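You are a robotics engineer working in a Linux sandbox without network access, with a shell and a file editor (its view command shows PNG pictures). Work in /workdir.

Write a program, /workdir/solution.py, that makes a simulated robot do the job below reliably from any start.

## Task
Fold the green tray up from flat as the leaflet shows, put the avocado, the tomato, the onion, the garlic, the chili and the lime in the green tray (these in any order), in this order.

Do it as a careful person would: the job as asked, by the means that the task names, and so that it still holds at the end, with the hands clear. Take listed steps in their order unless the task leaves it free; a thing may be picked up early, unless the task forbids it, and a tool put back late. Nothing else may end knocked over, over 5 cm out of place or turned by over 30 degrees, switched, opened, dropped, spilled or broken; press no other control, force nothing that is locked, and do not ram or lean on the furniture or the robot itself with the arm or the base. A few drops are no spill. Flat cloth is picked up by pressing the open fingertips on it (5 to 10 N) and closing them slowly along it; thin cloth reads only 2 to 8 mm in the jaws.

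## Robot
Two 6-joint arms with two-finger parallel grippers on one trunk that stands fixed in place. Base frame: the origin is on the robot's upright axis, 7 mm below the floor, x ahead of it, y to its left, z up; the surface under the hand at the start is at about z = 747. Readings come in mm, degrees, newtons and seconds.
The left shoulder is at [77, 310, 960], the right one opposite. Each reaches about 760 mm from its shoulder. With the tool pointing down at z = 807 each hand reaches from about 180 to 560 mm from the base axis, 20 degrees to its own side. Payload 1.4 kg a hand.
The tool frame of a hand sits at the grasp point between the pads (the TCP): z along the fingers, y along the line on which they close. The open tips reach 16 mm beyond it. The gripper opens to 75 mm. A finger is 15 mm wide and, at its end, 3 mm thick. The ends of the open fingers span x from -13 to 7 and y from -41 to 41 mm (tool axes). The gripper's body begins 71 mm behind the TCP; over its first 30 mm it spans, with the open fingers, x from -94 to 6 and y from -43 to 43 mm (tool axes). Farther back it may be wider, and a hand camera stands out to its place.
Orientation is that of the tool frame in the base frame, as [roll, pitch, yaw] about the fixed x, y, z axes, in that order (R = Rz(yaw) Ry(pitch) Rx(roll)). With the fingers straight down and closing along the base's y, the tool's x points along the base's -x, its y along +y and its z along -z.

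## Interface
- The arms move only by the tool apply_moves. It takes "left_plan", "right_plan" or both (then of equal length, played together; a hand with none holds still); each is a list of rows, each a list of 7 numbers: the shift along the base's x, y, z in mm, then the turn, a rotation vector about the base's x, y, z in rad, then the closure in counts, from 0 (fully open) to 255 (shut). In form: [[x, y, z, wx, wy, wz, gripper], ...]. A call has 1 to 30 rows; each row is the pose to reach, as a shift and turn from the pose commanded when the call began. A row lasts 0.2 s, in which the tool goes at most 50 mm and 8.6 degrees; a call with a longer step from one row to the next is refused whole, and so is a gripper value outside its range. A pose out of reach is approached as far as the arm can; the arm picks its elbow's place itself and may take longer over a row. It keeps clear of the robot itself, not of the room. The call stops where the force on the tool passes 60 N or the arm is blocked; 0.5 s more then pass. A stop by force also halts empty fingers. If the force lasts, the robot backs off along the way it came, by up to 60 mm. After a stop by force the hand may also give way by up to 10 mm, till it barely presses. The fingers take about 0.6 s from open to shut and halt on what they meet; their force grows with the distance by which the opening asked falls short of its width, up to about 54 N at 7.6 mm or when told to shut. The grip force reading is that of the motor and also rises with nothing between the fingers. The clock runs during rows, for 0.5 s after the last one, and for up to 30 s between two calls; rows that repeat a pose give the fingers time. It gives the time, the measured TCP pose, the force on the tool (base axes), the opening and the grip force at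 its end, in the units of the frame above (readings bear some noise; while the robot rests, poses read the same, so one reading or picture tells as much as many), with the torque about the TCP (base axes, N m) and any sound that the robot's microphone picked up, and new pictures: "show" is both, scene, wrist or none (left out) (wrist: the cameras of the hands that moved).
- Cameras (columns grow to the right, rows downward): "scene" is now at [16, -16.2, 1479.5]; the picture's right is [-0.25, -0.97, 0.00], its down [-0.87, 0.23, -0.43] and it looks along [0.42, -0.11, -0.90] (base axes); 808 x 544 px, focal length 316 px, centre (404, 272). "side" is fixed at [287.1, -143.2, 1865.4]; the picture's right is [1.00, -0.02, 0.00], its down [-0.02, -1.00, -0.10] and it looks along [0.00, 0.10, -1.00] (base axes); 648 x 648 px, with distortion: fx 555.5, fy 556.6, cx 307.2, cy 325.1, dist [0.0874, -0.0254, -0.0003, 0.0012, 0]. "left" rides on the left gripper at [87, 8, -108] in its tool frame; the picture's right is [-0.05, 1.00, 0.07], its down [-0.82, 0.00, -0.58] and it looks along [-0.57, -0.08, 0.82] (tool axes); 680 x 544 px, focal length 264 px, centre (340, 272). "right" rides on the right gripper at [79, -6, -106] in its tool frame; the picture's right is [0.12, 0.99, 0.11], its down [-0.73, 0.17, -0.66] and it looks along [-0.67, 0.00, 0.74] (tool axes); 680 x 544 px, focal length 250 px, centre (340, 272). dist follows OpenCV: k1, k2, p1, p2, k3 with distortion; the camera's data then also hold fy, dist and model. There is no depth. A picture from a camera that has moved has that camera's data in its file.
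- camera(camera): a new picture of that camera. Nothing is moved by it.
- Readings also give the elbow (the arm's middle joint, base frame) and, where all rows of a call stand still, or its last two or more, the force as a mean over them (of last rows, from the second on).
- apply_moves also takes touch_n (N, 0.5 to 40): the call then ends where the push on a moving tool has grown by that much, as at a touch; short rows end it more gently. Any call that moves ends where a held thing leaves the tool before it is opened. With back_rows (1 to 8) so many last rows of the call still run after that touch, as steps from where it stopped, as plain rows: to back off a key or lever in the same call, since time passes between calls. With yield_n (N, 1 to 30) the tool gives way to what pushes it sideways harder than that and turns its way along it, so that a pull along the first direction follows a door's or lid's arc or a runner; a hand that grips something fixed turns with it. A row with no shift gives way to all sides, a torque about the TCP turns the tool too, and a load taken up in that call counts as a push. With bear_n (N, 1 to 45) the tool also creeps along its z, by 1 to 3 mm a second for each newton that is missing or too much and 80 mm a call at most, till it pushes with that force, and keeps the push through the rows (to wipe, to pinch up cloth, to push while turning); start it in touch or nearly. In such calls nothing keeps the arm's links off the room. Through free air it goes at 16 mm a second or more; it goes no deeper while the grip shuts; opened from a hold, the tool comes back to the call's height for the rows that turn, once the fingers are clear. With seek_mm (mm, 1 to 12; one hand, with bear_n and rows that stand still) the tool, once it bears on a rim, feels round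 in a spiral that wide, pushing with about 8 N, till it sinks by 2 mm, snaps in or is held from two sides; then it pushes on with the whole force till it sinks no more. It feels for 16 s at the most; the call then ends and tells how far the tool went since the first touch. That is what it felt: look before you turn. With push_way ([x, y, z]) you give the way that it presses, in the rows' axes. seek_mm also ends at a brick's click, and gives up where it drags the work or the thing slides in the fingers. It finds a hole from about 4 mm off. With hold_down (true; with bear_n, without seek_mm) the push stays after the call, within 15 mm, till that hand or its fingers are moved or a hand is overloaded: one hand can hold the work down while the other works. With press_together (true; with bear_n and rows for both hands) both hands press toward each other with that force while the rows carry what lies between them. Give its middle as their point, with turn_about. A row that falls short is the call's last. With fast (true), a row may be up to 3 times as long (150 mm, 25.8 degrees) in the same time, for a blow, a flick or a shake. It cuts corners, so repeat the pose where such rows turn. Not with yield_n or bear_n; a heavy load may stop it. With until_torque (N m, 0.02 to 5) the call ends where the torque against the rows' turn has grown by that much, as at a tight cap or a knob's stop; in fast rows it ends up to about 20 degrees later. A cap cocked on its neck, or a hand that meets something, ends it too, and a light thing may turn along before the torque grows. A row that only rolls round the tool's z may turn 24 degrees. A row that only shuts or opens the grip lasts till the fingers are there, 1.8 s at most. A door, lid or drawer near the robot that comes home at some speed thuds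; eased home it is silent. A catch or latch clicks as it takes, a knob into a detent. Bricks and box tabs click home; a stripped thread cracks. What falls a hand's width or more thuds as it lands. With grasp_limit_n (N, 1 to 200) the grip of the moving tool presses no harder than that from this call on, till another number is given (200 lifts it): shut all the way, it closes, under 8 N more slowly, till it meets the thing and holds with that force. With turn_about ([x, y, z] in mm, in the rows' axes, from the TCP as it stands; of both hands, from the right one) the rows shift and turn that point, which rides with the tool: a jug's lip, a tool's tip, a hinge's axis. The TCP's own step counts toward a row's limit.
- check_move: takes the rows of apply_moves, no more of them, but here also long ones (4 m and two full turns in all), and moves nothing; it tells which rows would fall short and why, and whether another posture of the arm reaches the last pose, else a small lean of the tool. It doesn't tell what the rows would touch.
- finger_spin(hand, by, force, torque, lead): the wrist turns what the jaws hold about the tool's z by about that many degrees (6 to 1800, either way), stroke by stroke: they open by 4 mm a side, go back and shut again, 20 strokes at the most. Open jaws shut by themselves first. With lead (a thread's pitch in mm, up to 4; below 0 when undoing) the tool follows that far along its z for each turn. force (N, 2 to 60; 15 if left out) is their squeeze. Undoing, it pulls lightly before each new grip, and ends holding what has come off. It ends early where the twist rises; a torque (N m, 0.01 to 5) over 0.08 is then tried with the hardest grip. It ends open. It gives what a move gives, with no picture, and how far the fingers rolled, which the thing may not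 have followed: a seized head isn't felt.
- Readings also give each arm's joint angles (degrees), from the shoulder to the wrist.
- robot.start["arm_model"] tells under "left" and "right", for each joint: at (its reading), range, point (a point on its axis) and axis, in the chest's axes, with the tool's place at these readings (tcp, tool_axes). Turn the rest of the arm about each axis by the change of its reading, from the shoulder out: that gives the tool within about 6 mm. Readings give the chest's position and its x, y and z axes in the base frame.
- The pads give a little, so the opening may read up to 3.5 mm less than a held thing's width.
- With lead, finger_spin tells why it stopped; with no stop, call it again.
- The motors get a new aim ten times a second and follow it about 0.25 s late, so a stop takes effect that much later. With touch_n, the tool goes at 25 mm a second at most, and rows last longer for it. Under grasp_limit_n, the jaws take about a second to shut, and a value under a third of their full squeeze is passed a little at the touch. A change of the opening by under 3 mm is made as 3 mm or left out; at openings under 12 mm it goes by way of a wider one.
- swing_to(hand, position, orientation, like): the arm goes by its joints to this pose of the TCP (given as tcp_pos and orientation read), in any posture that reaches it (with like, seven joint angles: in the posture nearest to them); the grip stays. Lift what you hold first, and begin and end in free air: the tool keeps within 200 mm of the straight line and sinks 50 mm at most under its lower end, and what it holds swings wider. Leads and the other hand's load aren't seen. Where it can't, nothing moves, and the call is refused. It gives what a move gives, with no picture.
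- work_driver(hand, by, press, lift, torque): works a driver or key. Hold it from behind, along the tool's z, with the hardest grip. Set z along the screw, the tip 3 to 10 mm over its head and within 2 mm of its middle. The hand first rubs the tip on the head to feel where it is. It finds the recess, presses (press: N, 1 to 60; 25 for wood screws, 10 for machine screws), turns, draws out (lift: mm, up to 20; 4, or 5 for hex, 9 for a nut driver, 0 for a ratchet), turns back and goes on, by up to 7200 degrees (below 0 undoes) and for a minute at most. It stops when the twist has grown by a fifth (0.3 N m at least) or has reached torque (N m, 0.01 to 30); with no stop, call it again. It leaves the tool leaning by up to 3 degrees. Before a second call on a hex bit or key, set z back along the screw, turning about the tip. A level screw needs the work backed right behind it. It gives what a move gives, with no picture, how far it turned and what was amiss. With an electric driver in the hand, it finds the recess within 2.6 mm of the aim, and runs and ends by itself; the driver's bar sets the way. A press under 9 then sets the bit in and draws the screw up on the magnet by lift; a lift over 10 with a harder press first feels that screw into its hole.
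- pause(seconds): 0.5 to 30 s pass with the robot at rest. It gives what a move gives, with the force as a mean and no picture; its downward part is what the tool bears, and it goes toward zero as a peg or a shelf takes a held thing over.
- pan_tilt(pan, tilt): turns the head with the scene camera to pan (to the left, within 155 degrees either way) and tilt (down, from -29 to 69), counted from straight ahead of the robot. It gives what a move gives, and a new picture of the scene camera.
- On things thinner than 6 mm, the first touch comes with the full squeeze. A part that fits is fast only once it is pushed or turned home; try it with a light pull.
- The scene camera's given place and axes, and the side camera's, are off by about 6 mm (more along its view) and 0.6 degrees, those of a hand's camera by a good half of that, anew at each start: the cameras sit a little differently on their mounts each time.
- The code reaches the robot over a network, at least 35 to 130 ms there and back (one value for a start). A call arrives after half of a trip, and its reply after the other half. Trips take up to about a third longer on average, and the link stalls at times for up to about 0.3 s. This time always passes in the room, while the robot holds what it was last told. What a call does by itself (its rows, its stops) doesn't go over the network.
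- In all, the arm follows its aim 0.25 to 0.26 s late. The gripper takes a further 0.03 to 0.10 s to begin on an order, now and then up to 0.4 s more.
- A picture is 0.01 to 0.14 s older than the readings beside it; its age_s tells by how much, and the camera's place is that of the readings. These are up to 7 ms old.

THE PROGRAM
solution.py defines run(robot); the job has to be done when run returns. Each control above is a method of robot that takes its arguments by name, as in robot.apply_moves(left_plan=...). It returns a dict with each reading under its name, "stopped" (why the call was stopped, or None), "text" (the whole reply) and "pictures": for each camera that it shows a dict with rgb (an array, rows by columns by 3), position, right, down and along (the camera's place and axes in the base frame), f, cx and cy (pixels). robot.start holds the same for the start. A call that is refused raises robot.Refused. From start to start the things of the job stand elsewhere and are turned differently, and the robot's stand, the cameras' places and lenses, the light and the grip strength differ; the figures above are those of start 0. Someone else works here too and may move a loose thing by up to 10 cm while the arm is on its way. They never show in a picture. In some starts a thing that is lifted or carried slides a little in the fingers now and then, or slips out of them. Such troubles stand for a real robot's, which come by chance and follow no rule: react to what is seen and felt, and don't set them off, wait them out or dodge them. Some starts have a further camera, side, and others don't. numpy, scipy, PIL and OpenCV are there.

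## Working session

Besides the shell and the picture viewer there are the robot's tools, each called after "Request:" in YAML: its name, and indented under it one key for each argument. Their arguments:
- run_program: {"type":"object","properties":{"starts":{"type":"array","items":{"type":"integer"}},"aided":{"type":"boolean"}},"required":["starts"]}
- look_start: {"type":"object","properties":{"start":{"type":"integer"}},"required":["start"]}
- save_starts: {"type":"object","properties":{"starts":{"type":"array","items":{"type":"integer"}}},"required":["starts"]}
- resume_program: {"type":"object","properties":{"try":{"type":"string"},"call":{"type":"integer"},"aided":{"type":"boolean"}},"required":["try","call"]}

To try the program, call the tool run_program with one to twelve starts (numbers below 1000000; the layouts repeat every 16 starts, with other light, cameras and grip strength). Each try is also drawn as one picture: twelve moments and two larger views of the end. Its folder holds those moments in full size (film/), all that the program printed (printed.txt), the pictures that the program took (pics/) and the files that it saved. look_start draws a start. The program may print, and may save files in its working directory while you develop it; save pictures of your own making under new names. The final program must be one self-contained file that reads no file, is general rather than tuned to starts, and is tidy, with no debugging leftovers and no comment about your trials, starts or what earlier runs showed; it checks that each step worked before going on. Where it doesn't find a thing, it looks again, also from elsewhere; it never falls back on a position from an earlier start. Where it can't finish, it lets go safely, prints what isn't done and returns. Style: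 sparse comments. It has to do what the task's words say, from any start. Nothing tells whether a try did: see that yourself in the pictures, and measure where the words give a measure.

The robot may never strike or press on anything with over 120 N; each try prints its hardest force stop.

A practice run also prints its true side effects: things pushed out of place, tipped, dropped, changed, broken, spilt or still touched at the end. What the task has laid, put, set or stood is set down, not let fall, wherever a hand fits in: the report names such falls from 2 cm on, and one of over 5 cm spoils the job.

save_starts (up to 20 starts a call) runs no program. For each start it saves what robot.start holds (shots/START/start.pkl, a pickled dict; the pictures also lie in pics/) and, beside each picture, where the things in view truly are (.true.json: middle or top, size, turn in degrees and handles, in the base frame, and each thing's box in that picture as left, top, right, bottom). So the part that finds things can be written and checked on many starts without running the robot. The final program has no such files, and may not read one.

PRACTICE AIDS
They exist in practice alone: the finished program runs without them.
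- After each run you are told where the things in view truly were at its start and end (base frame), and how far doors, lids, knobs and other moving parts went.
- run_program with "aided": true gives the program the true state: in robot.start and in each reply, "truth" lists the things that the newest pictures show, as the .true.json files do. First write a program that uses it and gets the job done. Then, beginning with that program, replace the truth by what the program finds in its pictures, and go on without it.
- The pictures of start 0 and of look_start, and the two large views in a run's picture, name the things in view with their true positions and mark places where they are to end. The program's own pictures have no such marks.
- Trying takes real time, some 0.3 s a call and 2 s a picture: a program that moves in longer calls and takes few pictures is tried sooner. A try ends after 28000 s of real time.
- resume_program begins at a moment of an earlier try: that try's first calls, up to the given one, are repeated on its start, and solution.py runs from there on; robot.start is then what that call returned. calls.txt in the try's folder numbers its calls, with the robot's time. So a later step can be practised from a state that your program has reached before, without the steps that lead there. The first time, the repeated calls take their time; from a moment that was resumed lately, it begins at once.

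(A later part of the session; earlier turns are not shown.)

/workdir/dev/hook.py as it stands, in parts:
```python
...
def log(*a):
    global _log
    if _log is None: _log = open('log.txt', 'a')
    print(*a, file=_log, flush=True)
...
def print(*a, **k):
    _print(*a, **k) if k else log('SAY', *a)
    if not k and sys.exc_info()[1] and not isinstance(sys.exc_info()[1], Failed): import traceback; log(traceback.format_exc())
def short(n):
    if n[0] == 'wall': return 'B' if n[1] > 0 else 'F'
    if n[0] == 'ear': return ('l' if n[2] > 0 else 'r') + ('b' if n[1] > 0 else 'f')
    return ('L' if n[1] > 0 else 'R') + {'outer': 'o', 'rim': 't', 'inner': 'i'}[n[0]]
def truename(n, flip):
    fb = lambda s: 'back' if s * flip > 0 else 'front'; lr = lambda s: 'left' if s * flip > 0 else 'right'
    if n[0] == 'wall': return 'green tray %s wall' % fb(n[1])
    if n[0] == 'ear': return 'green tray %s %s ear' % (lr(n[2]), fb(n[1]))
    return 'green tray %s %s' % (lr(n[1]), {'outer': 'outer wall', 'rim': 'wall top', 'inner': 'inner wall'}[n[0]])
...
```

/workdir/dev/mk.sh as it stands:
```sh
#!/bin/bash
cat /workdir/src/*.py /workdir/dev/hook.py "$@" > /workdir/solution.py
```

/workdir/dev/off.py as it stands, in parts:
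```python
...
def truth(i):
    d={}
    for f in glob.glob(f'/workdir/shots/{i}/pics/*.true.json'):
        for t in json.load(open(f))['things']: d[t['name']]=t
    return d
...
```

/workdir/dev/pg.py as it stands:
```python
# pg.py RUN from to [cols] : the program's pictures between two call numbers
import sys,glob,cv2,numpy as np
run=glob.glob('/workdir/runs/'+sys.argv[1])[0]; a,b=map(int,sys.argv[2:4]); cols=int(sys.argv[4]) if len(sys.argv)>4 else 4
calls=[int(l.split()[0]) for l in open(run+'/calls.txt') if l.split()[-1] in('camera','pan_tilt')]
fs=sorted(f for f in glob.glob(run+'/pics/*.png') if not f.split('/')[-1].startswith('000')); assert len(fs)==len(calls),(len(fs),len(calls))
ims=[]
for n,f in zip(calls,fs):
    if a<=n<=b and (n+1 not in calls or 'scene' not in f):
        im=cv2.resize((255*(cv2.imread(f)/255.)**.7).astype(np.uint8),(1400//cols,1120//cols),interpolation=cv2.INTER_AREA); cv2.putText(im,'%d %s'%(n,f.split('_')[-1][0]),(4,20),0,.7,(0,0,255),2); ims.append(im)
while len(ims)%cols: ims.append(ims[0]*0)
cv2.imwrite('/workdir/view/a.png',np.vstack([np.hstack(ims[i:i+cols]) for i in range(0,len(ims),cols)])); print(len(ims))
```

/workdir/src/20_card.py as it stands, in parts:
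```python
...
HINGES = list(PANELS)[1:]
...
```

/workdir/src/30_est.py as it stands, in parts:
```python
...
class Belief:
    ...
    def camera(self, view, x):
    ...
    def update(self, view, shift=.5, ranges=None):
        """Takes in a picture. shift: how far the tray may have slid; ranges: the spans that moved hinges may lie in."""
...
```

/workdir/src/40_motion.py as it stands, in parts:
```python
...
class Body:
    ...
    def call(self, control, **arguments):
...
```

View /workdir/view/a.png

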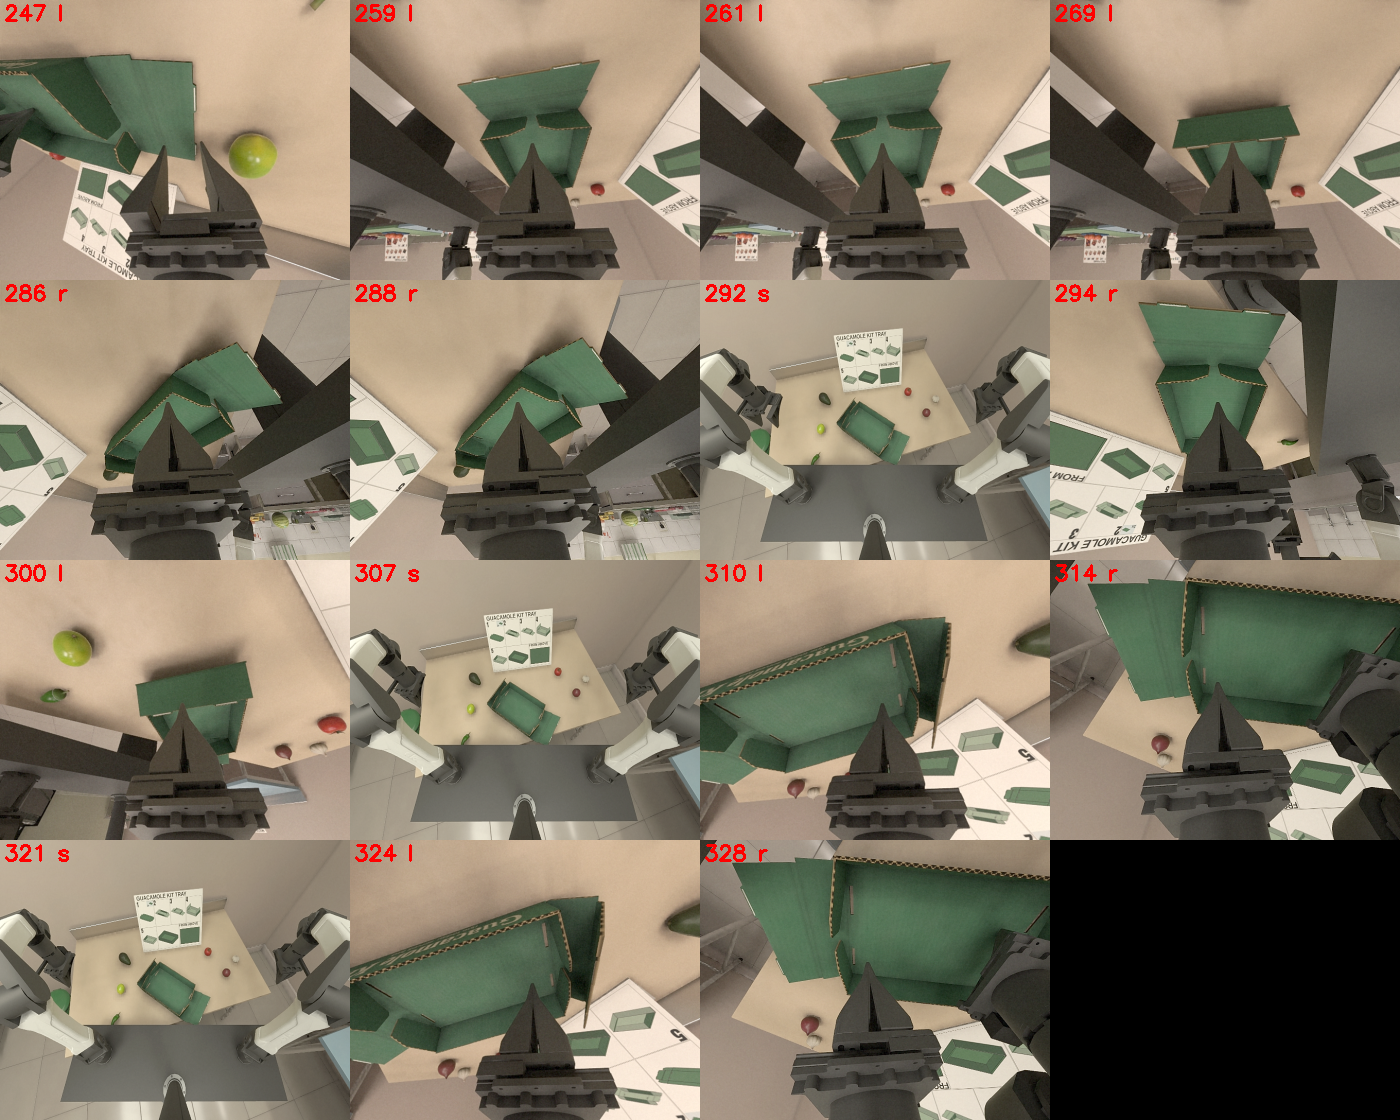

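```bash
cd /workdir && cat > solution.py <<'E'
def run(robot):
    s=robot.start
    print(s['text'][:900])
    for c in ('left','right','scene'): robot.camera(camera=c)
E
cp solution.py dev/peek.py
```

```text
(no output)
```

Request:
resume_program:
  try: "099_start102"
  call: 279

```text
start 102: the program ran to its end; ended at 511 s after 3 calls; force stops 0; side effects: kit tray is still touched; kit tray left side is still touched; kit tray left roll is still touched; kit tray left inner is still touched; picture: runs/101_start102/film.png
truly, at the start (base frame, mm): green tray middle [393.0, -8.0, 735.0], turned -68.0 degrees; avocado middle [553.0, 333.0, 761.0], turned -124.0 degrees; green tray inside top [397.0, -6.0, 737.0], turned -68.0 degrees; tomato middle [610.0, -233.0, 754.0], turned -93.0 degrees; onion middle [467.0, -336.0, 760.0], turned 80.0 degrees; garlic middle [562.0, -420.0, 755.0], turned -166.0 degrees; chili middle [215.0, 333.0, 744.0], turned -28.0 degrees; lime middle [367.0, 326.0, 756.0], turned 6.0 degrees; green tray left outer wall middle [333.0, 140.0, 735.0], turned to 0.0 degrees (shut 90.0, open 0.0); green tray right front ear middle [353.0, -207.0, 735.0], turned to 0.0 degrees (shut 90.0, open 0.0); green tray left wall top middle [322.0, 168.0, 735.0], turned to 0.0 degrees (shut 90.0, open 0.0); green tray left inner wall middle [311.0, 195.0, 735.0], turned to 0.0 degrees (shut 90.0, open 0.0); green tray left front ear middle [226.0, 107.0, 735.0], turned to 0.0 degrees (shut 90.0, open 0.0); green tray right outer wall middle [453.0, -156.0, 735.0], turned to 0.0 degrees (shut 90.0, open 0.0); green tray right wall top middle [464.0, -184.0, 735.0], turned to 0.0 degrees (shut 90.0, open 0.0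); green tray right inner wall middle [475.0, -211.0, 735.0], turned to 0.0 degrees (shut 90.0, open 0.0)
truly, at the end (base frame, mm): green tray middle [365.0, 31.0, 785.0], turned -122.0 degrees; avocado middle [553.0, 333.0, 761.0], turned -124.0 degrees; green tray inside top [367.0, 29.0, 787.0], turned -122.0 degrees; tomato middle [610.0, -233.0, 754.0], turned -93.0 degrees; onion middle [467.0, -336.0, 760.0], turned 80.0 degrees; garlic middle [562.0, -420.0, 755.0], turned -166.0 degrees; chili middle [215.0, 333.0, 744.0], turned -28.0 degrees; lime middle [367.0, 326.0, 756.0], turned 6.0 degrees; green tray left inner wall middle [426.0, 142.0, 878.0], turned to 92.6 degrees (shut 90.0, open 0.0); green tray left wall top middle [441.0, 163.0, 874.0], turned to 24.1 degrees (shut 90.0, open 0.0); green tray left outer wall middle [437.0, 151.0, 847.0], turned to 45.9 degrees (shut 90.0, open 0.0); green tray left front ear middle [385.0, 165.0, 846.0], turned to 81.5 degrees (shut 90.0, open 0.0); green tray left back ear middle [467.0, 107.0, 859.0], turned to 82.5 degrees (shut 90.0, open 0.0); green tray right outer wall middle [281.0, -98.0, 751.0], turned to 26.0 degrees (shut 90.0, open 0.0); green tray right back ear middle [328.0, -112.0, 781.0], turned to 80.9 degrees (shut 90.0, open 0.0); green tray right front ear middle [244.0, -56.0, 767.0], turned to 78.7 degrees (shut 90.0, open 0.0)
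truly, parts that move: green tray left outer wall turns from 90 (shut) to 0 (open) degrees: 0 at the start, 0 to 92.8 on the way, 45.9 at the end; green tray right front ear turns from 90 (shut) to 0 (open) degrees: 0 at the start, -0.7 to 152 on the way, 78.7 at the end; green tray left wall top turns from 90 (shut) to 0 (open) degrees: 0 at the start, 0 to 81.1 on the way, 24.1 at the end; green tray left inner wall turns from 90 (shut) to 0 (open) degrees: 0 at the start, 0 to 92.6 on the way, 92.6 at the end; green tray left front ear turns from 90 (shut) to 0 (open) degrees: 0 at the start, -11.2 to 153.4 on the way, 81.5 at the end; green tray right outer wall turns from 90 (shut) to 0 (open) degrees: 0 at the start, 0 to 60.8 on the way, 26 at the end; green tray right wall top turns from 90 (shut) to 0 (open) degrees: 0 at the start, 0 to 10.8 on the way, 1.3 at the end; green tray right inner wall turns from 90 (shut) to 0 (open) degrees: 0 at the start, 0 to 9.6 on the way, 1.4 at the end
time_s: 510.8
left_tcp_pos: [418.8, 150.1, 871.2]
left_orientation: [-174.9, 27.7, 139.2]
left_wrist_force: [2.0, -2.5, -0.7]
left_moment: [-0.21, -0.06, 0.73]
left_grip_width: 55.8
left_gripper_force: 32.4
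left_joint angles: [18.5, 17.4, 0.0, 111.2, 27.2, 75.1, -20.3]
left_elbow: [154.0, 269.2, 1212.0]
right_tcp_pos: [315.2, -36.4, 776.2]
right_orientation: [159.9, 39.7, -96.0]
right_wrist_force: [-1.3, 2.2, 4.4]
right_moment: [0.04, 0.07, -0.02]
right_grip_width: 0.0
right_gripper_force: 39.3
right_joint angles: [32.2, 35.1, 0.0, 113.6, 23.4, 46.8, -56.1]
right_elbow: [206.0, -207.9, 1176.1]
left joints allow a turn about the tool's z of: [90.0, -150.0]
chest position: [0.1, 0.1, 960.0]
chest axes: [[1.0, 0.0001, 0.0], [-0.0001, 1.0, 0.0], [0.0, 0.0, 1.0]]
head pan, tilt: [-0.1, 62.0]
stops so far: 1
stopped in row 12 (left hand): the arm was blocked; the commanded pose is now the meas
```

```bash
cd /workdir && cat > dev/ends.py <<'E'
# ends.py GLOBS: each attempt at closing an end
import sys,glob,re
for r in sorted(x for a in sys.argv[1:] for x in glob.glob('/workdir/runs/'+a)):
    out=[];last=None
    for l in open(r+'/moves.txt'):
        w=l.split(); fn=w[1]
        if fn in('roll_over','gather','lock_tabs','press_rim'):
            v=re.findall(r'-?\d+\.?\d*',l)
            if abs(abs(float(v[2]))-85)<12 and float(v[3])<5 and float(v[4])<1: continue
            if (fn,w[2])!=last: out.append([w[2]+fn[0].upper(),0,None,w[0]]); last=(fn,w[2])
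            out[-1][1]+=1; out[-1][2]=v
        elif fn=='inspect': last=None
    s=' '.join('%s%d'%(o[0],o[1]) for o in out if o[0][1]!='P')
    if s.count(' ')>3 or re.search(r'L([7-9]|\d\d)',s): print(r[14:],s,[o[3] for o in out if o[0][1] in 'RG'])
E
python3 dev/ends.py '09[027]*' '100*'; python3 dev/pg.py 099_start109 290 404
```

```text
090_start12 lR5 lR10 lL4 rR9 rL4 ['#294', '#302', '#343']
092_start13 lR5 lR10 lL6 rR9 rL4 ['#388', '#396', '#440']
092_start43 lR9 lL4 lG8 lL4 lG8 lL4 rR9 rL4 ['#241', '#269', '#296', '#334']
092_start47 lR5 lG6 rG1 lG1 lR5 lR9 lL4 rR10 rL4 ['#266', '#274', '#279', '#281', '#287', '#295', '#334']
097_start3 lR5 lR9 lL4 rR10 rL4 ['#267', '#275', '#314']
097_start37 lR5 lR9 lL4 rR9 rL4 ['#385', '#393', '#432']
097_start40 lR10 lL4 rR9 rL4 rG8 rL4 ['#253', '#294', '#322']
100_start101 lR5 lG6 lR9 lL4 rR9 rL4 ['#265', '#273', '#284', '#323']
100_start109 lR5 lG6 lR3 rR1 lR7 lL4 rR9 rL4 ['#277', '#285', '#294', '#296', '#297', '#335']
12
```

View /workdir/view/a.png

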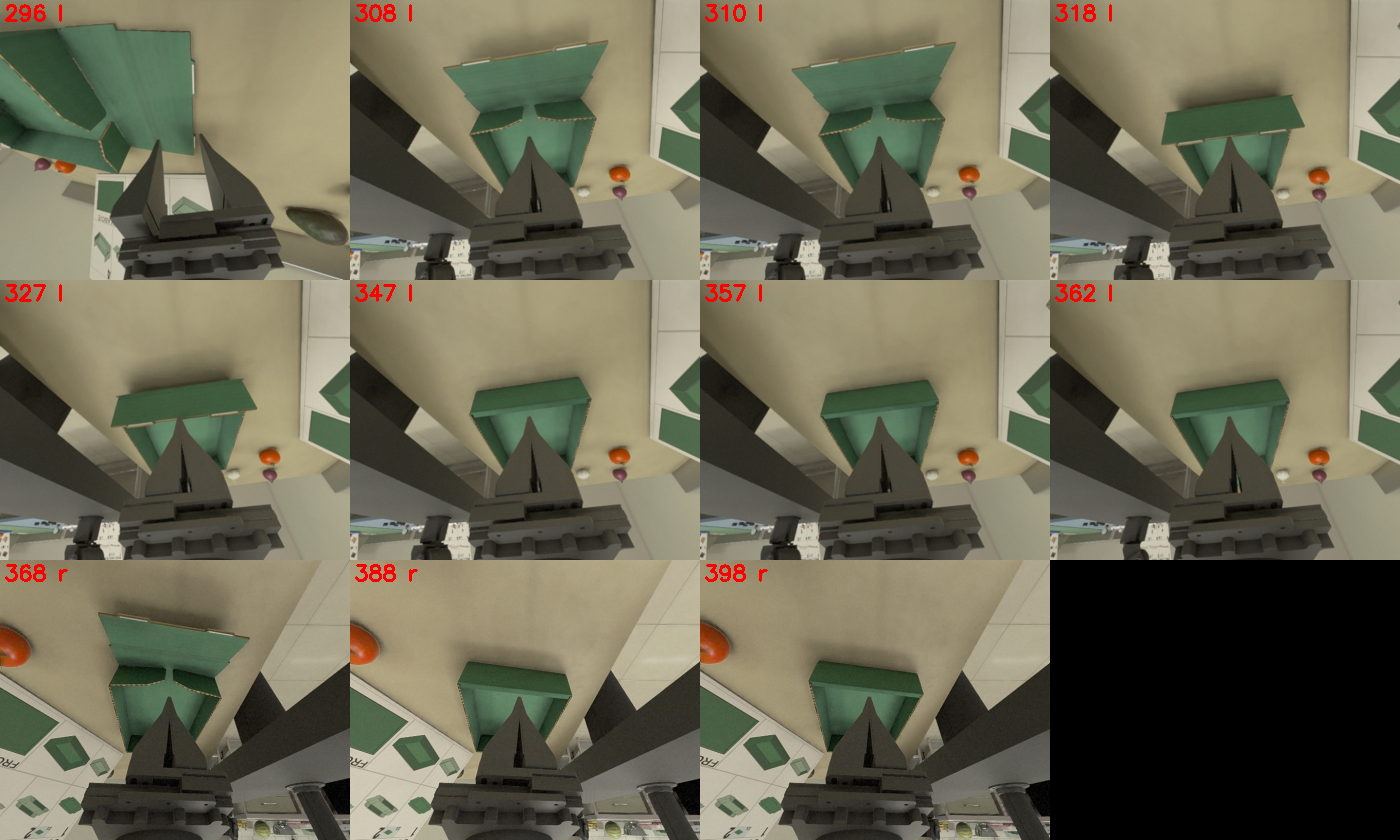

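```bash
cd /workdir && grep "close_end l" runs/100_start109/log.txt | cut -c1-100; grep "close_end l" runs/100_start101/log.txt | cut -c1-100;  awk '{n=substr($1,2)+0} n>=277&&n<=291&&$3=="l"' runs/100_start109/moves.txt | sed 's/  */ /g' | cut -d' ' -f1,4- | tr '\n' ';'; echo; for r in runs/09[027]_* runs/100_*; do echo -n "$(basename $r | cut -c1-3,10-) "; grep "roll_over l" $r/moves.txt | sed -n 2,5p | sed 's/.*l \[ */[/; s/ w[0-9.]* g[0-9]* / /; s/  */ /g' | tr '\n' ';'; echo; done
```

```text
#276 close_end l ok B82 lb82 Lo28(28) Lt-4(1) Li9(1) F80 lf79(79) T[386 -92 732   6] tip[ -1 168 111
#284 close_end l ok B83 lb78(82) Lo54(49) Lt53(33) Li45(12) F84 lf78 T[385 -91 732   6] tip[  0 168 
#293 close_end l ok B77 lb82 Lo52(54) Lt29(33) Li9(2) F76 lf82(79) T[386 -96 732   6] tip[  0 176 10
#313 close_end l ok B87 lb90 Lo89(90) Lt90(79) Li90(100) F87 lf90(90) T[386 -96 732   6] tip[ -1 170
#323 close_end l ok lb90(90) Lt90(91) Li90(88) T[387 -98 732   6] tip[  0 171 110] w0 F[ 2 -4  0]
#264 close_end l ok B79 lb81 Lo27(27) Lt-5(1) Li8(1) F80 lf81(80) T[372  50 741  -1] tip[ -1 170 111
#272 close_end l ok B85 lb80 Lo69(49) Lt50(38) Li48(1) F84 lf80(82) T[374  56 741   0] tip[ -2 164 1
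#283 close_end l ok B78 lb82(81) Lo54(53) Lt2(38) Li43(2) F80 lf82 T[372  52 741   0] tip[  1 173 11
#301 close_end l ok B87 lb90 Lo88(90) Lt90(78) Li90(101) F87 lf90(90) T[373  48 741   0] tip[ -2 173
#311 close_end l ok lb90(90) Lt90(90) Li90(89) Ro25(26) T[373  47 741   0] tip[ -1 172 110] w0 F[-2 
#277 [ 1 257 115] w0.0 g41 [-2 1 1];#278 [ 3 147 75] w0.0 g41 [-1 3 0];#279 [ 5 93 62] w63.8 g0 [ 3 -2 7];#280 [ 2 94 58] w63.8 g0 [ 1 3 13];#281 [ 3 93 57] w51.5 g0 [ 2 3 21];#282 [377 29 834] w51.8 g0 [ 2 -2 0];#283 [ 0 170 109] w0.0 g41 [ 1 -1 -1];#285 [ 1 200 100] w72.3 g0 [ 4 -1 0];#286 [ 1 198 20] w72.3 g0 [0 0 1];#287 [ 1 163 32] w72.3 g0 [-1 2 0];#288 [ 1 129 42] w72.6 g1 [-2 3 -2];#289 [ 3 120 60] w49.4 g11 [ 1 8 14];#290 [ 2 109 61] w45.1 g15 [ 0 4 24];#291 [378 2 835] w42.6 g0 [ 0 1 -1];
0901 [1 150 74] [ 0 1 -1];[3 95 62] [2 0 7];[4 95 56] [ 4 1 12];[0 97 45] [-2 2 8];
09012 [1 149 74] [-1 2 0];[2 99 62] [1 2 6];[2 98 60] [ 2 3 17];[3 98 57] [ 3 4 23];
0903 [4 148 76] [-2 2 1];[3 92 62] [ 0 -1 4];[4 91 56] [1 1 8];[2 93 44] [ 0 -1 4];
0904 [1 145 77] [-1 2 0];[0 96 61] [-3 0 5];[1 96 51] [1 2 6];[1 99 45] [0 1 8];
0905 [-1 151 74] [0 2 1];[0 94 60] [0 0 4];[1 95 51] [0 0 6];[0 98 44] [0 1 6];
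0906 [2 150 74] [-3 3 1];[2 93 62] [0 0 5];[2 94 49] [0 0 4];[2 96 44] [1 0 6];
0907 [2 150 74] [-1 2 0];[0 94 61] [-3 1 6];[2 93 53] [2 0 7];[1 96 43] [-2 1 5];
0908 [0 151 74] [0 2 0];[1 94 61] [1 0 6];[0 94 50] [-2 2 5];[1 98 45] [ 0 1 10];
09213 [3 147 75] [-2 2 -1];[3 97 60] [1 1 5];[3 96 58] [ 2 2 14];[4 95 57] [ 2 4 23];
09232 [0 149 74] [0 1 1];[-1 98 60] [1 1 5];[-1 99 53] [0 1 8];[-2 100 44] [-2 3 7];
09234 [0 144 76] [0 2 2];[0 99 61] [-1 2 6];[2 100 55] [ 2 4 12];[1 101 48] [ 0 4 15];
09241 [1 150 73] [-2 2 0];[1 96 60] [0 0 4];[2 96 51] [1 1 6];[1 98 44] [0 2 8];
09242 [1 146 76] [-1 2 -1];[1 94 60] [-2 0 4];[1 95 50] [-1 0 3];[2 98 45] [1 1 7];
09243 [4 148 76] [-1 2 0];[3 94 62] [ 3 -2 5];[1 95 54] [1 0 7];[1 97 44] [1 0 5];
09246 [0 149 75] [0 1 1];[0 99 62] [0 1 5];[1 99 55] [ 1 2 11];[0 100 46] [-1 2 8];
09247 [1 151 74] [0 2 0];[2 98 63] [1 1 8];[3 98 61] [ 2 4 20];[1 98 59] [ 3 5 27];
0973 [3 148 75] [0 3 0];[3 94 62] [2 0 5];[3 94 58] [ 2 1 12];[3 93 55] [ 2 3 21];
09733 [3 149 74] [0 2 0];[1 96 60] [-1 0 4];[1 96 51] [-1 1 6];[0 98 43] [-2 1 7];
09736 [0 146 77] [0 3 1];[0 96 62] [0 0 6];[0 95 52] [0 1 6];[0 97 45] [0 1 8];
09737 [1 149 75] [3 1 0];[0 98 61] [-1 2 6];[1 98 58] [ 2 4 17];[1 97 55] [ 2 5 25];
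09738 [1 150 73] [-1 1 1];[1 93 62] [0 0 5];[2 93 50] [1 0 5];[1 96 45] [-1 1 7];
09739 [3 149 74] [-2 2 1];[3 95 60] [1 0 5];[2 95 52] [-1 1 6];[3 97 43] [0 3 6];
09740 [1 150 73] [0 2 2];[1 93 61] [-2 1 7];[3 93 57] [ 2 2 14];[2 96 42] [1 1 4];
09744 [2 149 74] [-1 2 0];[2 101 61] [1 1 6];[2 101 54] [ 1 3 12];[2 102 47] [ 0 3 11];
100100 [3 145 76] [-2 2 1];[2 96 63] [-1 1 5];[2 95 54] [1 1 8];[3 96 44] [2 0 6];
100101 [0 149 75] [ 3 0 -1];[2 97 64] [1 0 9];[1 98 58] [ 1 3 14];[2 98 54] [ 2 4 24];
100102 [1 150 73] [ 0 1 -1];[1 97 62] [0 0 5];[3 96 58] [ 3 2 16];[2 97 47] [ 1 2 12];
100108 [2 148 75] [-1 2 0];[0 93 61] [-2 1 4];[0 93 51] [-1 -1 5];[0 96 46] [0 0 8];
100109 [3 147 75] [-1 3 0];[5 93 62] [ 3 -2 7];[2 94 58] [ 1 3 13];[3 93 57] [ 2 3 21];
100110 [0 149 73] [1 1 1];[2 96 61] [0 1 5];[2 96 53] [0 1 7];[2 97 45] [0 1 9];
```

```bash
cd /workdir && cat > dev/e49.py <<'E'
SRC,AT='100_start109',280
def angles(body,tag=''):
    now={}
    for c in ('left','right','scene'): body.call('camera',camera=c); now.update(body.now)
    flip=-1 if body.truth['green tray']['yaw']>0 else 1
    log(tag,*[short(n)+'%.0f'%now[truename(n,flip)]['now'] for n in HINGES if truename(n,flip) in now])
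def run(robot):
    body=Body(robot); angles(body)
E
dev/mk.sh dev/e49.py
```

```text
(no output)
```

Request:
resume_program:
  try: "100_start109"
  call: 280
  aided: true

```text
start 109: the program ran to its end; ended at 514 s after 3 calls; force stops 0; side effects: kit tray is still touched; kit tray left inner is still touched; picture: runs/102_start109/film.png
truly, at the start (base frame, mm): green tray middle [356.0, -64.0, 733.0], turned -75.0 degrees; avocado middle [565.0, 387.0, 757.0], turned -79.0 degrees; green tray inside top [360.0, -63.0, 735.0], turned -75.0 degrees; tomato middle [612.0, -229.0, 752.0], turned -96.0 degrees; onion middle [676.0, -391.0, 757.0], turned -106.0 degrees; garlic middle [535.0, -364.0, 753.0], turned -22.0 degrees; chili middle [292.0, 532.0, 741.0], turned 180.0 degrees; lime middle [435.0, 381.0, 755.0], turned -15.0 degrees; green tray left inner wall middle [299.0, 148.0, 733.0], turned to 0.0 degrees (shut 90.0, open 0.0); green tray left wall top middle [307.0, 119.0, 733.0], turned to 0.0 degrees (shut 90.0, open 0.0); green tray left outer wall middle [314.0, 90.0, 733.0], turned to 0.0 degrees (shut 90.0, open 0.0); green tray left front ear middle [204.0, 70.0, 733.0], turned to 0.0 degrees (shut 90.0, open 0.0); green tray left back ear middle [420.0, 128.0, 733.0], turned to 0.0 degrees (shut 90.0, open 0.0); green tray right inner wall middle [413.0, -276.0, 733.0], turned to 0.0 degrees (shut 90.0, open 0.0); green tray right front ear middle [292.0, -257.0, 733.0], turned to 0.0 degrees (shut 90.0, open 0.0); green tray right wall top middle [405.0, -248.0, 733.0], turned to 0.0 degrees (shut 90.0, open 0.0)
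truly, at the end (base frame, mm): green tray middle [371.0, -95.0, 733.0], turned -85.0 degrees; avocado middle [565.0, 387.0, 757.0], turned -79.0 degrees; green tray inside top [375.0, -95.0, 735.0], turned -85.0 degrees; tomato middle [612.0, -229.0, 752.0], turned -96.0 degrees; onion middle [676.0, -391.0, 757.0], turned -106.0 degrees; garlic middle [535.0, -364.0, 753.0], turned -22.0 degrees; chili middle [292.0, 532.0, 741.0], turned 180.0 degrees; green tray left wall top middle [360.0, 32.0, 788.0], turned to 65.0 degrees (shut 90.0, open 0.0); green tray left inner wall middle [363.0, 3.0, 789.0], turned to 22.3 degrees (shut 90.0, open 0.0); green tray left outer wall middle [360.0, 36.0, 760.0], turned to 92.1 degrees (shut 90.0, open 0.0); green tray left back ear middle [413.0, 29.0, 764.0], turned to 103.8 degrees (shut 90.0, open 0.0); green tray right outer wall middle [385.0, -252.0, 745.0], turned to 26.6 degrees (shut 90.0, open 0.0); green tray right back ear middle [435.0, -225.0, 764.0], turned to 83.1 degrees (shut 90.0, open 0.0); green tray right front ear middle [332.0, -235.0, 764.0], turned to 81.2 degrees (shut 90.0, open 0.0); green tray left front ear middle [309.0, 20.0, 764.0], turned to 104.3 degrees (shut 90.0, open 0.0); green tray right wall top middle [388.0, -278.0, 759.0], turned to 1.3 degrees (shut 90.0, open 0.0)
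truly, parts that move: green tray left inner wall turns from 90 (shut) to 0 (open) degrees: 0 at the start, 0 to 22.3 on the way, 22.3 at the end; green tray left wall top turns from 90 (shut) to 0 (open) degrees: 0 at the start, 0 to 66 on the way, 65 at the end; green tray left outer wall turns from 90 (shut) to 0 (open) degrees: 0 at the start, 0 to 92.3 on the way, 92.1 at the end; green tray left front ear turns from 90 (shut) to 0 (open) degrees: 0 at the start, -17.7 to 151.1 on the way, 104.3 at the end; green tray left back ear turns from 90 (shut) to 0 (open) degrees: 0 at the start, -12.7 to 158.1 on the way, 103.8 at the end; green tray right inner wall turns from 90 (shut) to 0 (open) degrees: 0 at the start, 0 to 8.8 on the way, 1.4 at the end; green tray right front ear turns from 90 (shut) to 0 (open) degrees: 0 at the start, -17.7 to 155.8 on the way, 81.2 at the end; green tray right wall top turns from 90 (shut) to 0 (open) degrees: 0 at the start, 0 to 10 on the way, 1.3 at the end
```

```bash
cd /workdir && wc -l src/*.py && cat src/00_geom.py src/10_arm.py && cat dev/mk.sh dev/hook.py
```

```text
   86 src/00_geom.py
   73 src/10_arm.py
   81 src/20_card.py
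  316 src/30_est.py
  203 src/40_motion.py
  270 src/50_scene.py
  134 src/55_slide.py
  304 src/60_fold.py
  301 src/70_pick.py
   13 src/90_run.py
 1781 total
"""Folds the green tray as the leaflet shows and packs the six vegetables into it. Units: mm, degrees, N."""
import itertools
import re
from collections import namedtuple

import cv2
import numpy as np
from scipy.ndimage import grey_erosion, uniform_filter1d
from scipy.optimize import least_squares
from scipy.spatial import ConvexHull
from scipy.spatial.transform import Rotation

HANDS = ('left', 'right')
SIDE = {'left': 1, 'right': -1}
X, Y, Z = np.eye(3)
DOWN = np.diag([-1., 1., -1.])
RAD = np.pi / 180


class Failed(Exception):
    pass


# ---------------------------------------------------------------- geometry

def sin(a):
    return np.sin(np.radians(a))


def cos(a):
    return np.cos(np.radians(a))


def norm(v):
    return np.linalg.norm(v, axis=-1)


def unit(v):
    return np.asarray(v, float) / (norm(v)[..., None] + 1e-12)


def dot(a, b):
    return np.sum(a * b, axis=-1)


def turn(rotvec):
    return cv2.Rodrigues(np.radians(np.asarray(rotvec, float)))[0]


def turn_of(R):
    return np.degrees(Rotation.from_matrix(R).as_rotvec())


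def box(xs, ys, zs):
    return [(x, y, z) for x in xs for y in ys for z in zs]


BALL = unit(np.array([v for v in box(*[range(-2, 3)] * 3) if max(map(abs, v)) == 2]))


class Solid:
    """A convex body."""

    def __init__(self, points, planes=None):
        self.points = np.array(points, float)
        self.planes = np.unique(ConvexHull(points).equations.round(5), axis=0) if planes is None else planes

    def placed(self, p, R):
        normals = self.planes[:, :3] @ R.T
        return Solid(self.points @ R.T + p, np.c_[normals, self.planes[:, 3] - normals @ p])

    def entry(self, origin, rays, grow=0.):
        """Where each ray enters the body, in ray lengths; inf for a miss."""
        slope = rays @ self.planes[:, :3].T + 1e-9
        t = (grow - self.planes[:, :3] @ origin - self.planes[:, 3]) / slope
        near = np.where(slope < 0, t, 0).max(-1)
        return np.where(np.maximum(near, 0) < np.where(slope > 0, t, np.inf).min(-1), near, np.inf)

    def gap(self, points):
        return (points @ self.planes[:, :3].T + self.planes[:, 3]).max(-1)


def first_hit(solids, origin, rays, grow=0.):
    return np.min([s.entry(origin, rays, grow) for s in solids], axis=0)


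# ---------------------------------------------------------------- arms

JOINT_RANGE = np.array([[-148, 173], [-88, 118], [14, 175], [-88, 88], [2, 178], [-118, 118]], float)
SERVO_GIVE = np.array([.16, .14, .17, 4., 4.1, 6.])  # degrees per N m
CHEST = np.array([0, 0, 960.])
UPPER_ARM, FOREARM, WRIST, ELBOW_BEND = 264., 252.3, 74., 13.76
TCP_FROM_WRIST = np.array([44.5, 0, 166.3])
FINGER = {s: Solid(box((-5, 6), (0, 3 * s), [16]) + box((-72, 6), (0, 25 * s), [-62])) for s in (1, -1)}
PALM = Solid(box((-94, 6), (-43, 43), (-62, -104)))
CUFF = Solid(box((-78, -10), (-34, 34), (-104, -235)))
CAMERA = Solid(box((55, 110), (-30, 30), (-95, -140)))
LENS = Solid(np.vstack([12 * BALL, box([-85], (-12, 12), (-30, -55))]))  # with its bracket, from the camera's place


def forward(hand, q):
    """Tool place and axes, and a point and the axis of each joint."""
    s = SIDE[hand]
    out = np.array([cos(q[0]), -s * sin(q[0]), 0])
    across = np.array([-out[1], out[0], 0])
    pitch = q[1] + q[2] + q[3]
    upper, fore, wrist, pivot = (out * sin(a) + Z * cos(a) for a in (q[1], q[1] + q[2] - ELBOW_BEND, pitch, pitch - 90))
    points = np.cumsum([CHEST + [60, 300 * s, 0], 20 * out, UPPER_ARM * upper, FOREARM * fore, WRIST * wrist, 0 * Z], 0)
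    z = wrist * sin(q[4]) - s * across * cos(q[4])
    R = np.column_stack([-pivot, np.cross(pivot, z), z]) @ turn(-s * q[5] * Z)
    return points[5] + R @ TCP_FROM_WRIST, R, points, np.array([-s * Z, across, across, across, s * pivot, -s * z])


def inverse(hand, p, R):
    s = SIDE[hand]
    w = p - R @ TCP_FROM_WRIST - CHEST - [60, 300 * s, 0]
    out = unit([w[0], w[1], 0])
    z = R[:, 2]
    pitch = np.arctan2(z @ out, z[2]) % (2 * np.pi)
    r, h = w @ out - WRIST * np.sin(pitch) - 20, w[2] - WRIST * np.cos(pitch)
    c = (r * r + h * h - UPPER_ARM ** 2 - FOREARM ** 2) / (2 * UPPER_ARM * FOREARM)
    bend = np.arccos(np.clip(c, -1, 1))
    shoulder = np.arctan2(r, h) - np.arctan2(FOREARM * np.sin(bend), UPPER_ARM + FOREARM * np.cos(bend))
    elbow = bend + ELBOW_BEND * RAD
    pivot = np.sin(pitch) * Z - np.cos(pitch) * out
    return np.degrees([-s * np.arctan2(out[1], out[0]), shoulder, elbow, pitch - shoulder - elbow,
                       np.pi / 2 + s * np.arcsin(z[1] * out[0] - z[0] * out[1]),
                       s * np.arctan2(-R[:, 1] @ pivot, -R[:, 0] @ pivot)])


def slack(q):
    return np.minimum(q - JOINT_RANGE[:, 0], JOINT_RANGE[:, 1] - q).min()


def torques(hand, q, force, moment):
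    """Joint torques from the arm's own weight, and from a wrench at the tool."""
    p, R, points, axes = forward(hand, q)
    masses = ((1.3, points[1:3].mean(0), 2), (1., points[2:4].mean(0), 3), (.45, points[3], 3), (.4, points[4], 4),
              (.8, p - 106 * R[:, 2], 6))
    sink = np.cross(axes, Z)
    weight = sum(9.81 * m * dot(sink, c - points) * (np.arange(6) < n) for m, c, n in masses)
    return weight / 1000, dot(axes, np.cross(p - points, force)) / 1000 + axes @ moment


def hand_solids(p, R, width):
    return [FINGER[s].placed(p + s * width / 2 * R[:, 1], R) for s in (1, -1)] + [b.placed(p, R) for b in (PALM, CUFF, CAMERA)]


def link_solids(hand, q):
    points = forward(hand, q)[2]
    ball = 42 * unit(np.array(box((-1, 1), (-1, 1), (-1, 1)) + [X, Y, Z, -X, -Y, -Z]))
    return [Solid(np.vstack([a + ball, b + ball])) for a, b in zip(points[1:4], points[2:5])]


def read_pose(reading, hand):
    return (np.array(reading[hand + '_tcp_pos'], float),
            Rotation.from_euler('xyz', reading[hand + '_orientation'], degrees=True).as_matrix())


#!/bin/bash
cat /workdir/src/*.py /workdir/dev/hook.py "$@" > /workdir/solution.py
import pickle, glob, time, sys
np.set_printoptions(precision=1, suppress=True, linewidth=220)
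_log = None
def log(*a):
    global _log
    if _log is None: _log = open('log.txt', 'a')
    print(*a, file=_log, flush=True)
_print = print
def print(*a, **k):
    _print(*a, **k) if k else log('SAY', *a)
    if not k and sys.exc_info()[1] and not isinstance(sys.exc_info()[1], Failed): import traceback; log(traceback.format_exc())
def short(n):
    if n[0] == 'wall': return 'B' if n[1] > 0 else 'F'
    if n[0] == 'ear': return ('l' if n[2] > 0 else 'r') + ('b' if n[1] > 0 else 'f')
    return ('L' if n[1] > 0 else 'R') + {'outer': 'o', 'rim': 't', 'inner': 'i'}[n[0]]
def truename(n, flip):
    fb = lambda s: 'back' if s * flip > 0 else 'front'; lr = lambda s: 'left' if s * flip > 0 else 'right'
    if n[0] == 'wall': return 'green tray %s wall' % fb(n[1])
    if n[0] == 'ear': return 'green tray %s %s ear' % (lr(n[2]), fb(n[1]))
    return 'green tray %s %s' % (lr(n[1]), {'outer': 'outer wall', 'rim': 'wall top', 'inner': 'inner wall'}[n[0]])
_Body = Body
class Body(_Body):
    def __init__(self, robot):
        if robot.start['time_s']: robot.start['pictures'] = {h: {'position': 0 * Z} for h in HANDS}
        _Body.__init__(self, robot); self.n = 0; self.truth = {}; self.extra = {}; self.note(robot.start); self.resumed = False
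        for f in ['/workdir/runs/%s/state2.pk' % SRC] if self.reading['time_s'] else []:
            with open(f, 'rb') as fh:
                try:
                    while True:
                        k, st = pickle.load(fh)
                        if st[0] == AT: best = st; self.resumed = True
                except EOFError: pass
            if self.resumed:
                self.n, self.truth, self.extra, bel, arms = best; self.belief.__dict__.update(bel)
                for s in arms:
                    a = self.arms[s]; a.__dict__.update(arms[s]); a.queue = []; a.command = Row(*a.command) if len(a.command) > 2 else Row(*a.command, a.width, 0 * Z, 40.)
                k = self.extra.get('body')
                if k: self.clicks, self.table_edge = k[0], k[2]; self.leaflet = k[1] and Solid(*k[1]); self.things, self.packed = ({n: Thing(*v) for n, v in d.items()} for d in self.extra.get('things', ({}, {})))
                self.workplace = self.extra.get('workplace') or self.belief.tray(); self.stage = self.extra.get('stage'); self.lifted = self.extra.get('lifted', set())
                for s, a in self.arms.items():
                    if 'lens' not in arms[s]: r = robot.camera(camera=a.hand); p, R = read_pose(robot.start, a.hand); a.lens = (r['pictures'][a.hand]['position'] - p) @ R; globals()['AT'] += 1
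                break
        assert self.resumed or not self.reading['time_s']
        import atexit; atexit.register(self.save); self.n = globals().get('AT', self.n) if self.resumed else 0
    def key(self): return (self.reading['time_s'], [round(v) for h in HANDS for v in self.reading[h + '_tcp_pos']])
    def save(self):
        self.extra['workplace'] = self.workplace; self.extra['stage'] = self.stage; self.extra['lifted'] = self.lifted
        self.extra['body'] = self.clicks, self.leaflet and (self.leaflet.points, self.leaflet.planes), self.table_edge
        self.extra['things'] = [{n: (t.name, t.centre, t.axes, t.radii) for n, t in d.items()} for d in (self.things, self.packed)]
        with open('state2.pk', 'ab') as f:
            pickle.dump((self.key(), (self.n, self.truth, self.extra, {k: v for k, v in self.belief.__dict__.items() if k != 'seen'},
                                      {s: {k: tuple(v) if k == 'command' else v for k, v in a.__dict__.items() if k not in ('body', 'queue')} for s, a in self.arms.items()})), f)
    def note(self, r):
        self.now = {t['name']: t for t in r.get('truth', [])}; self.truth.update(self.now)
    def call(self, control, **kw):
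        self.save(); self.n += 1
        r = _Body.call(self, control, **kw); self.note(r)
        if control == 'apply_moves':
            f = sys._getframe(1)
            while f.f_code.co_name in ('run', 'to', 'grip', 'run_both', 'play', 'brace') and f.f_back.f_code.co_name != '<module>': f = f.f_back
            with open('moves.txt', 'a') as fh:
                for h in HANDS:
                    if h + '_plan' in kw: a = self.arms[SIDE[h]]; print('#%d' % self.n, f.f_code.co_name, h[0], a.where().round().astype(int), 'w%.1f' % a.opening(), 'g%.0f' % r[h + '_gripper_force'], a.force().round().astype(int), file=fh)
        extra = [l for l in r['text'].split('\n') if l and not l.startswith(('left_', 'right_', 'chest', 'head', 'time_s', 'left joints', 'right joints', 'taken', 'stops so far'))]
        if r.get('stopped') and not extra: extra = ['STOP ' + r['stopped'][:60]]
        if extra and (control != 'check_move' or 'short' in r['text']): log('  #%d' % self.n, ' | '.join(extra).replace('the force on the tool changed by as much as was asked; the commanded pose now lies on the row\'s line, as far along as the tool got', 'touch').replace('out of reach, approached as far as the arm can', 'OOR')[:170])
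        return r
    def play(self, plans, **o):
        r = _Body.play(self, plans, **o)
        with open('servo.txt', 'a') as fh:
            for a in plans: print(self.n, a.side, '%.1f' % norm(a.command.push), *('%.2f' % v for v in np.r_[inverse(a.hand, a.command.p, a.command.R), inverse(a.hand, *read_pose(r, a.hand)), r[a.hand + '_wrist_force']]), file=fh)
        return r
    def look(self, camera, shift=.5, ranges=None, tag=None):
        B = self.belief; before = B.x.copy(), B.cov.copy(), dict(B.card)
        v = _Body.look(self, camera, shift, ranges)
        r = dict(v.reading); pic = dict(r['pictures'][camera]); pic['rgb'] = cv2.imencode('.png', pic['rgb'], [cv2.IMWRITE_PNG_COMPRESSION, 1])[1]; r['pictures'] = {camera: pic}
        pickle.dump((camera, r, shift, ranges, before), open('look%03d.pk' % self.n, 'wb'))
        self.report(tag or (lambda f: f.f_back.f_code.co_name if f.f_code.co_name == 'inspect' else '~' + f.f_code.co_name)(sys._getframe(1)), camera, 'ok' if v.fits else 'NOFIT', ranges)
        return v
    def view(self, camera):
        v = _Body.view(self, camera); B = self.belief
        if sys._getframe(1).f_code.co_name != 'look':
            r = dict(v.reading); pic = dict(r['pictures'][camera]); pic['rgb'] = cv2.imencode('.png', pic['rgb'], [cv2.IMWRITE_PNG_COMPRESSION, 1])[1]; r['pictures'] = {camera: pic}
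            pickle.dump((camera, r, 3, None, (B.x.copy(), B.cov.copy(), dict(B.card))), open('view%03d.pk' % self.n, 'wb'))
        return v
    def peek(self, camera, tag=''):
        self.call('camera', camera=camera); self.report(tag, camera, '', None, False)
    def report(self, tag, camera, text, ranges, est=True):
        B = self.belief; t = self.truth.get('green tray'); flip = -1 if t and t['yaw'] > 0 else 1; out = []
        for n in HINGES:
            a = B.angle(*n); tr = self.now.get(truename(n, flip), {}).get('now'); old = self.extra.get(n, (0, 0))
            if (ranges and n in ranges) or abs(a - old[0]) > 2.5 or (tr is not None and (abs(tr - old[1]) > 1.5 or (est and abs(tr - a) > 5))):
                out.append(short(n) + ('%.0f' % a if est else '') + ('' if tr is None else '(%.0f)' % tr)); self.extra[n] = a, old[1] if tr is None else tr
        if est: out.append('T%s' % B.x[:4].round(0).astype(int))
        if camera in HANDS:
            a = self.arms[SIDE[camera]]; p, R = a.tool(); o, T = B.tray()
            out.append('tip%s w%.0f F%s' % (((p + R @ a.point - o + (B.x[B.JITTER[:3]] if est else 0)) @ T).round(0).astype(int), a.opening(), a.force().round(0).astype(int)))
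        log('#%d %s %s %s' % (self.n, tag, camera[0], text), *out)

_survey, _plan_slide, _identify, _Errand = survey, plan_slide, identify, Errand
def I(v): return str(np.round(v).astype(int).tolist()).replace(' ', '')
def err(body, g):
    t = body.truth.get('green tray'); off = body.belief.x[:3] - t['centre'] + 1.5 * Z if t else 0 * Z
    return I((g.middle - off - (body.truth[g.name]['centre'] if g.name in body.truth else 0))[:2])
def survey(body):
    _survey(body)
    log('#%d survey T' % body.n, I(body.belief.x[:4]), '' if body.leaflet else 'NOLEAF', *[(n[0].upper() if n in body.packed else n[0]) + err(body, g) + '%.1f' % g.doubt for n, g in sorted(body.things.items())])
def plan_slide(body):
    r = _plan_slide(body); log('  plan', I(r[0]), I(r[-1])); return r
def identify(body, view, level=None):
    r = _identify(body, view, level); n = body.extra.get('target')
    if view.name in HANDS:
        p, R = body.arms[SIDE[view.name]].tool()
        log('#%d ~sees' % body.n, *([err(body, r[n]), I(2 * r[n].radii[:2]), 'z%.0f' % (r[n].centre[2] - r[n].radii[2] - body.belief.x[2]), 'in' + I((r[n].centre - p) @ R), '%.1f' % r[n].doubt] if n in r else ['NOT', list(r)]))
    return r
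class Errand(_Errand):
    def run(self):
        self.body.extra['target'] = self.name; _Errand.run(self)
    def grasp(self):
        _Errand.grasp(self); log('#%d pick' % self.body.n, self.name, 'w%.1f' % self.arm.opening(), self.body.truth.get(self.name, {}).get('size', [0, 0])[1], I(self.held.centre))
    def feel_table(self, at):
        r = _Errand.feel_table(self, at); log('#%d ~felt' % self.body.n, '%.0f' % (r - self.body.belief.x[2]), 'F' + I(self.arm.force())); return r
    def lower(self, at, way, beyond=0):
        r = _Errand.lower(self, at, way, beyond); arm = self.arm; R = arm.R
        log('#%d ~lower' % arm.body.n, I(at), 'lean%.0f yaw%.0f' % (np.degrees(np.arccos(min(-R[2, 2], 1))), np.degrees(np.arctan2(-R[0, 1], R[1, 1]))), 'w%.0f' % arm.opening(), I(arm.where() - at), 'F' + I(arm.force()), '' if r else 'BLOCKED'); return r
```

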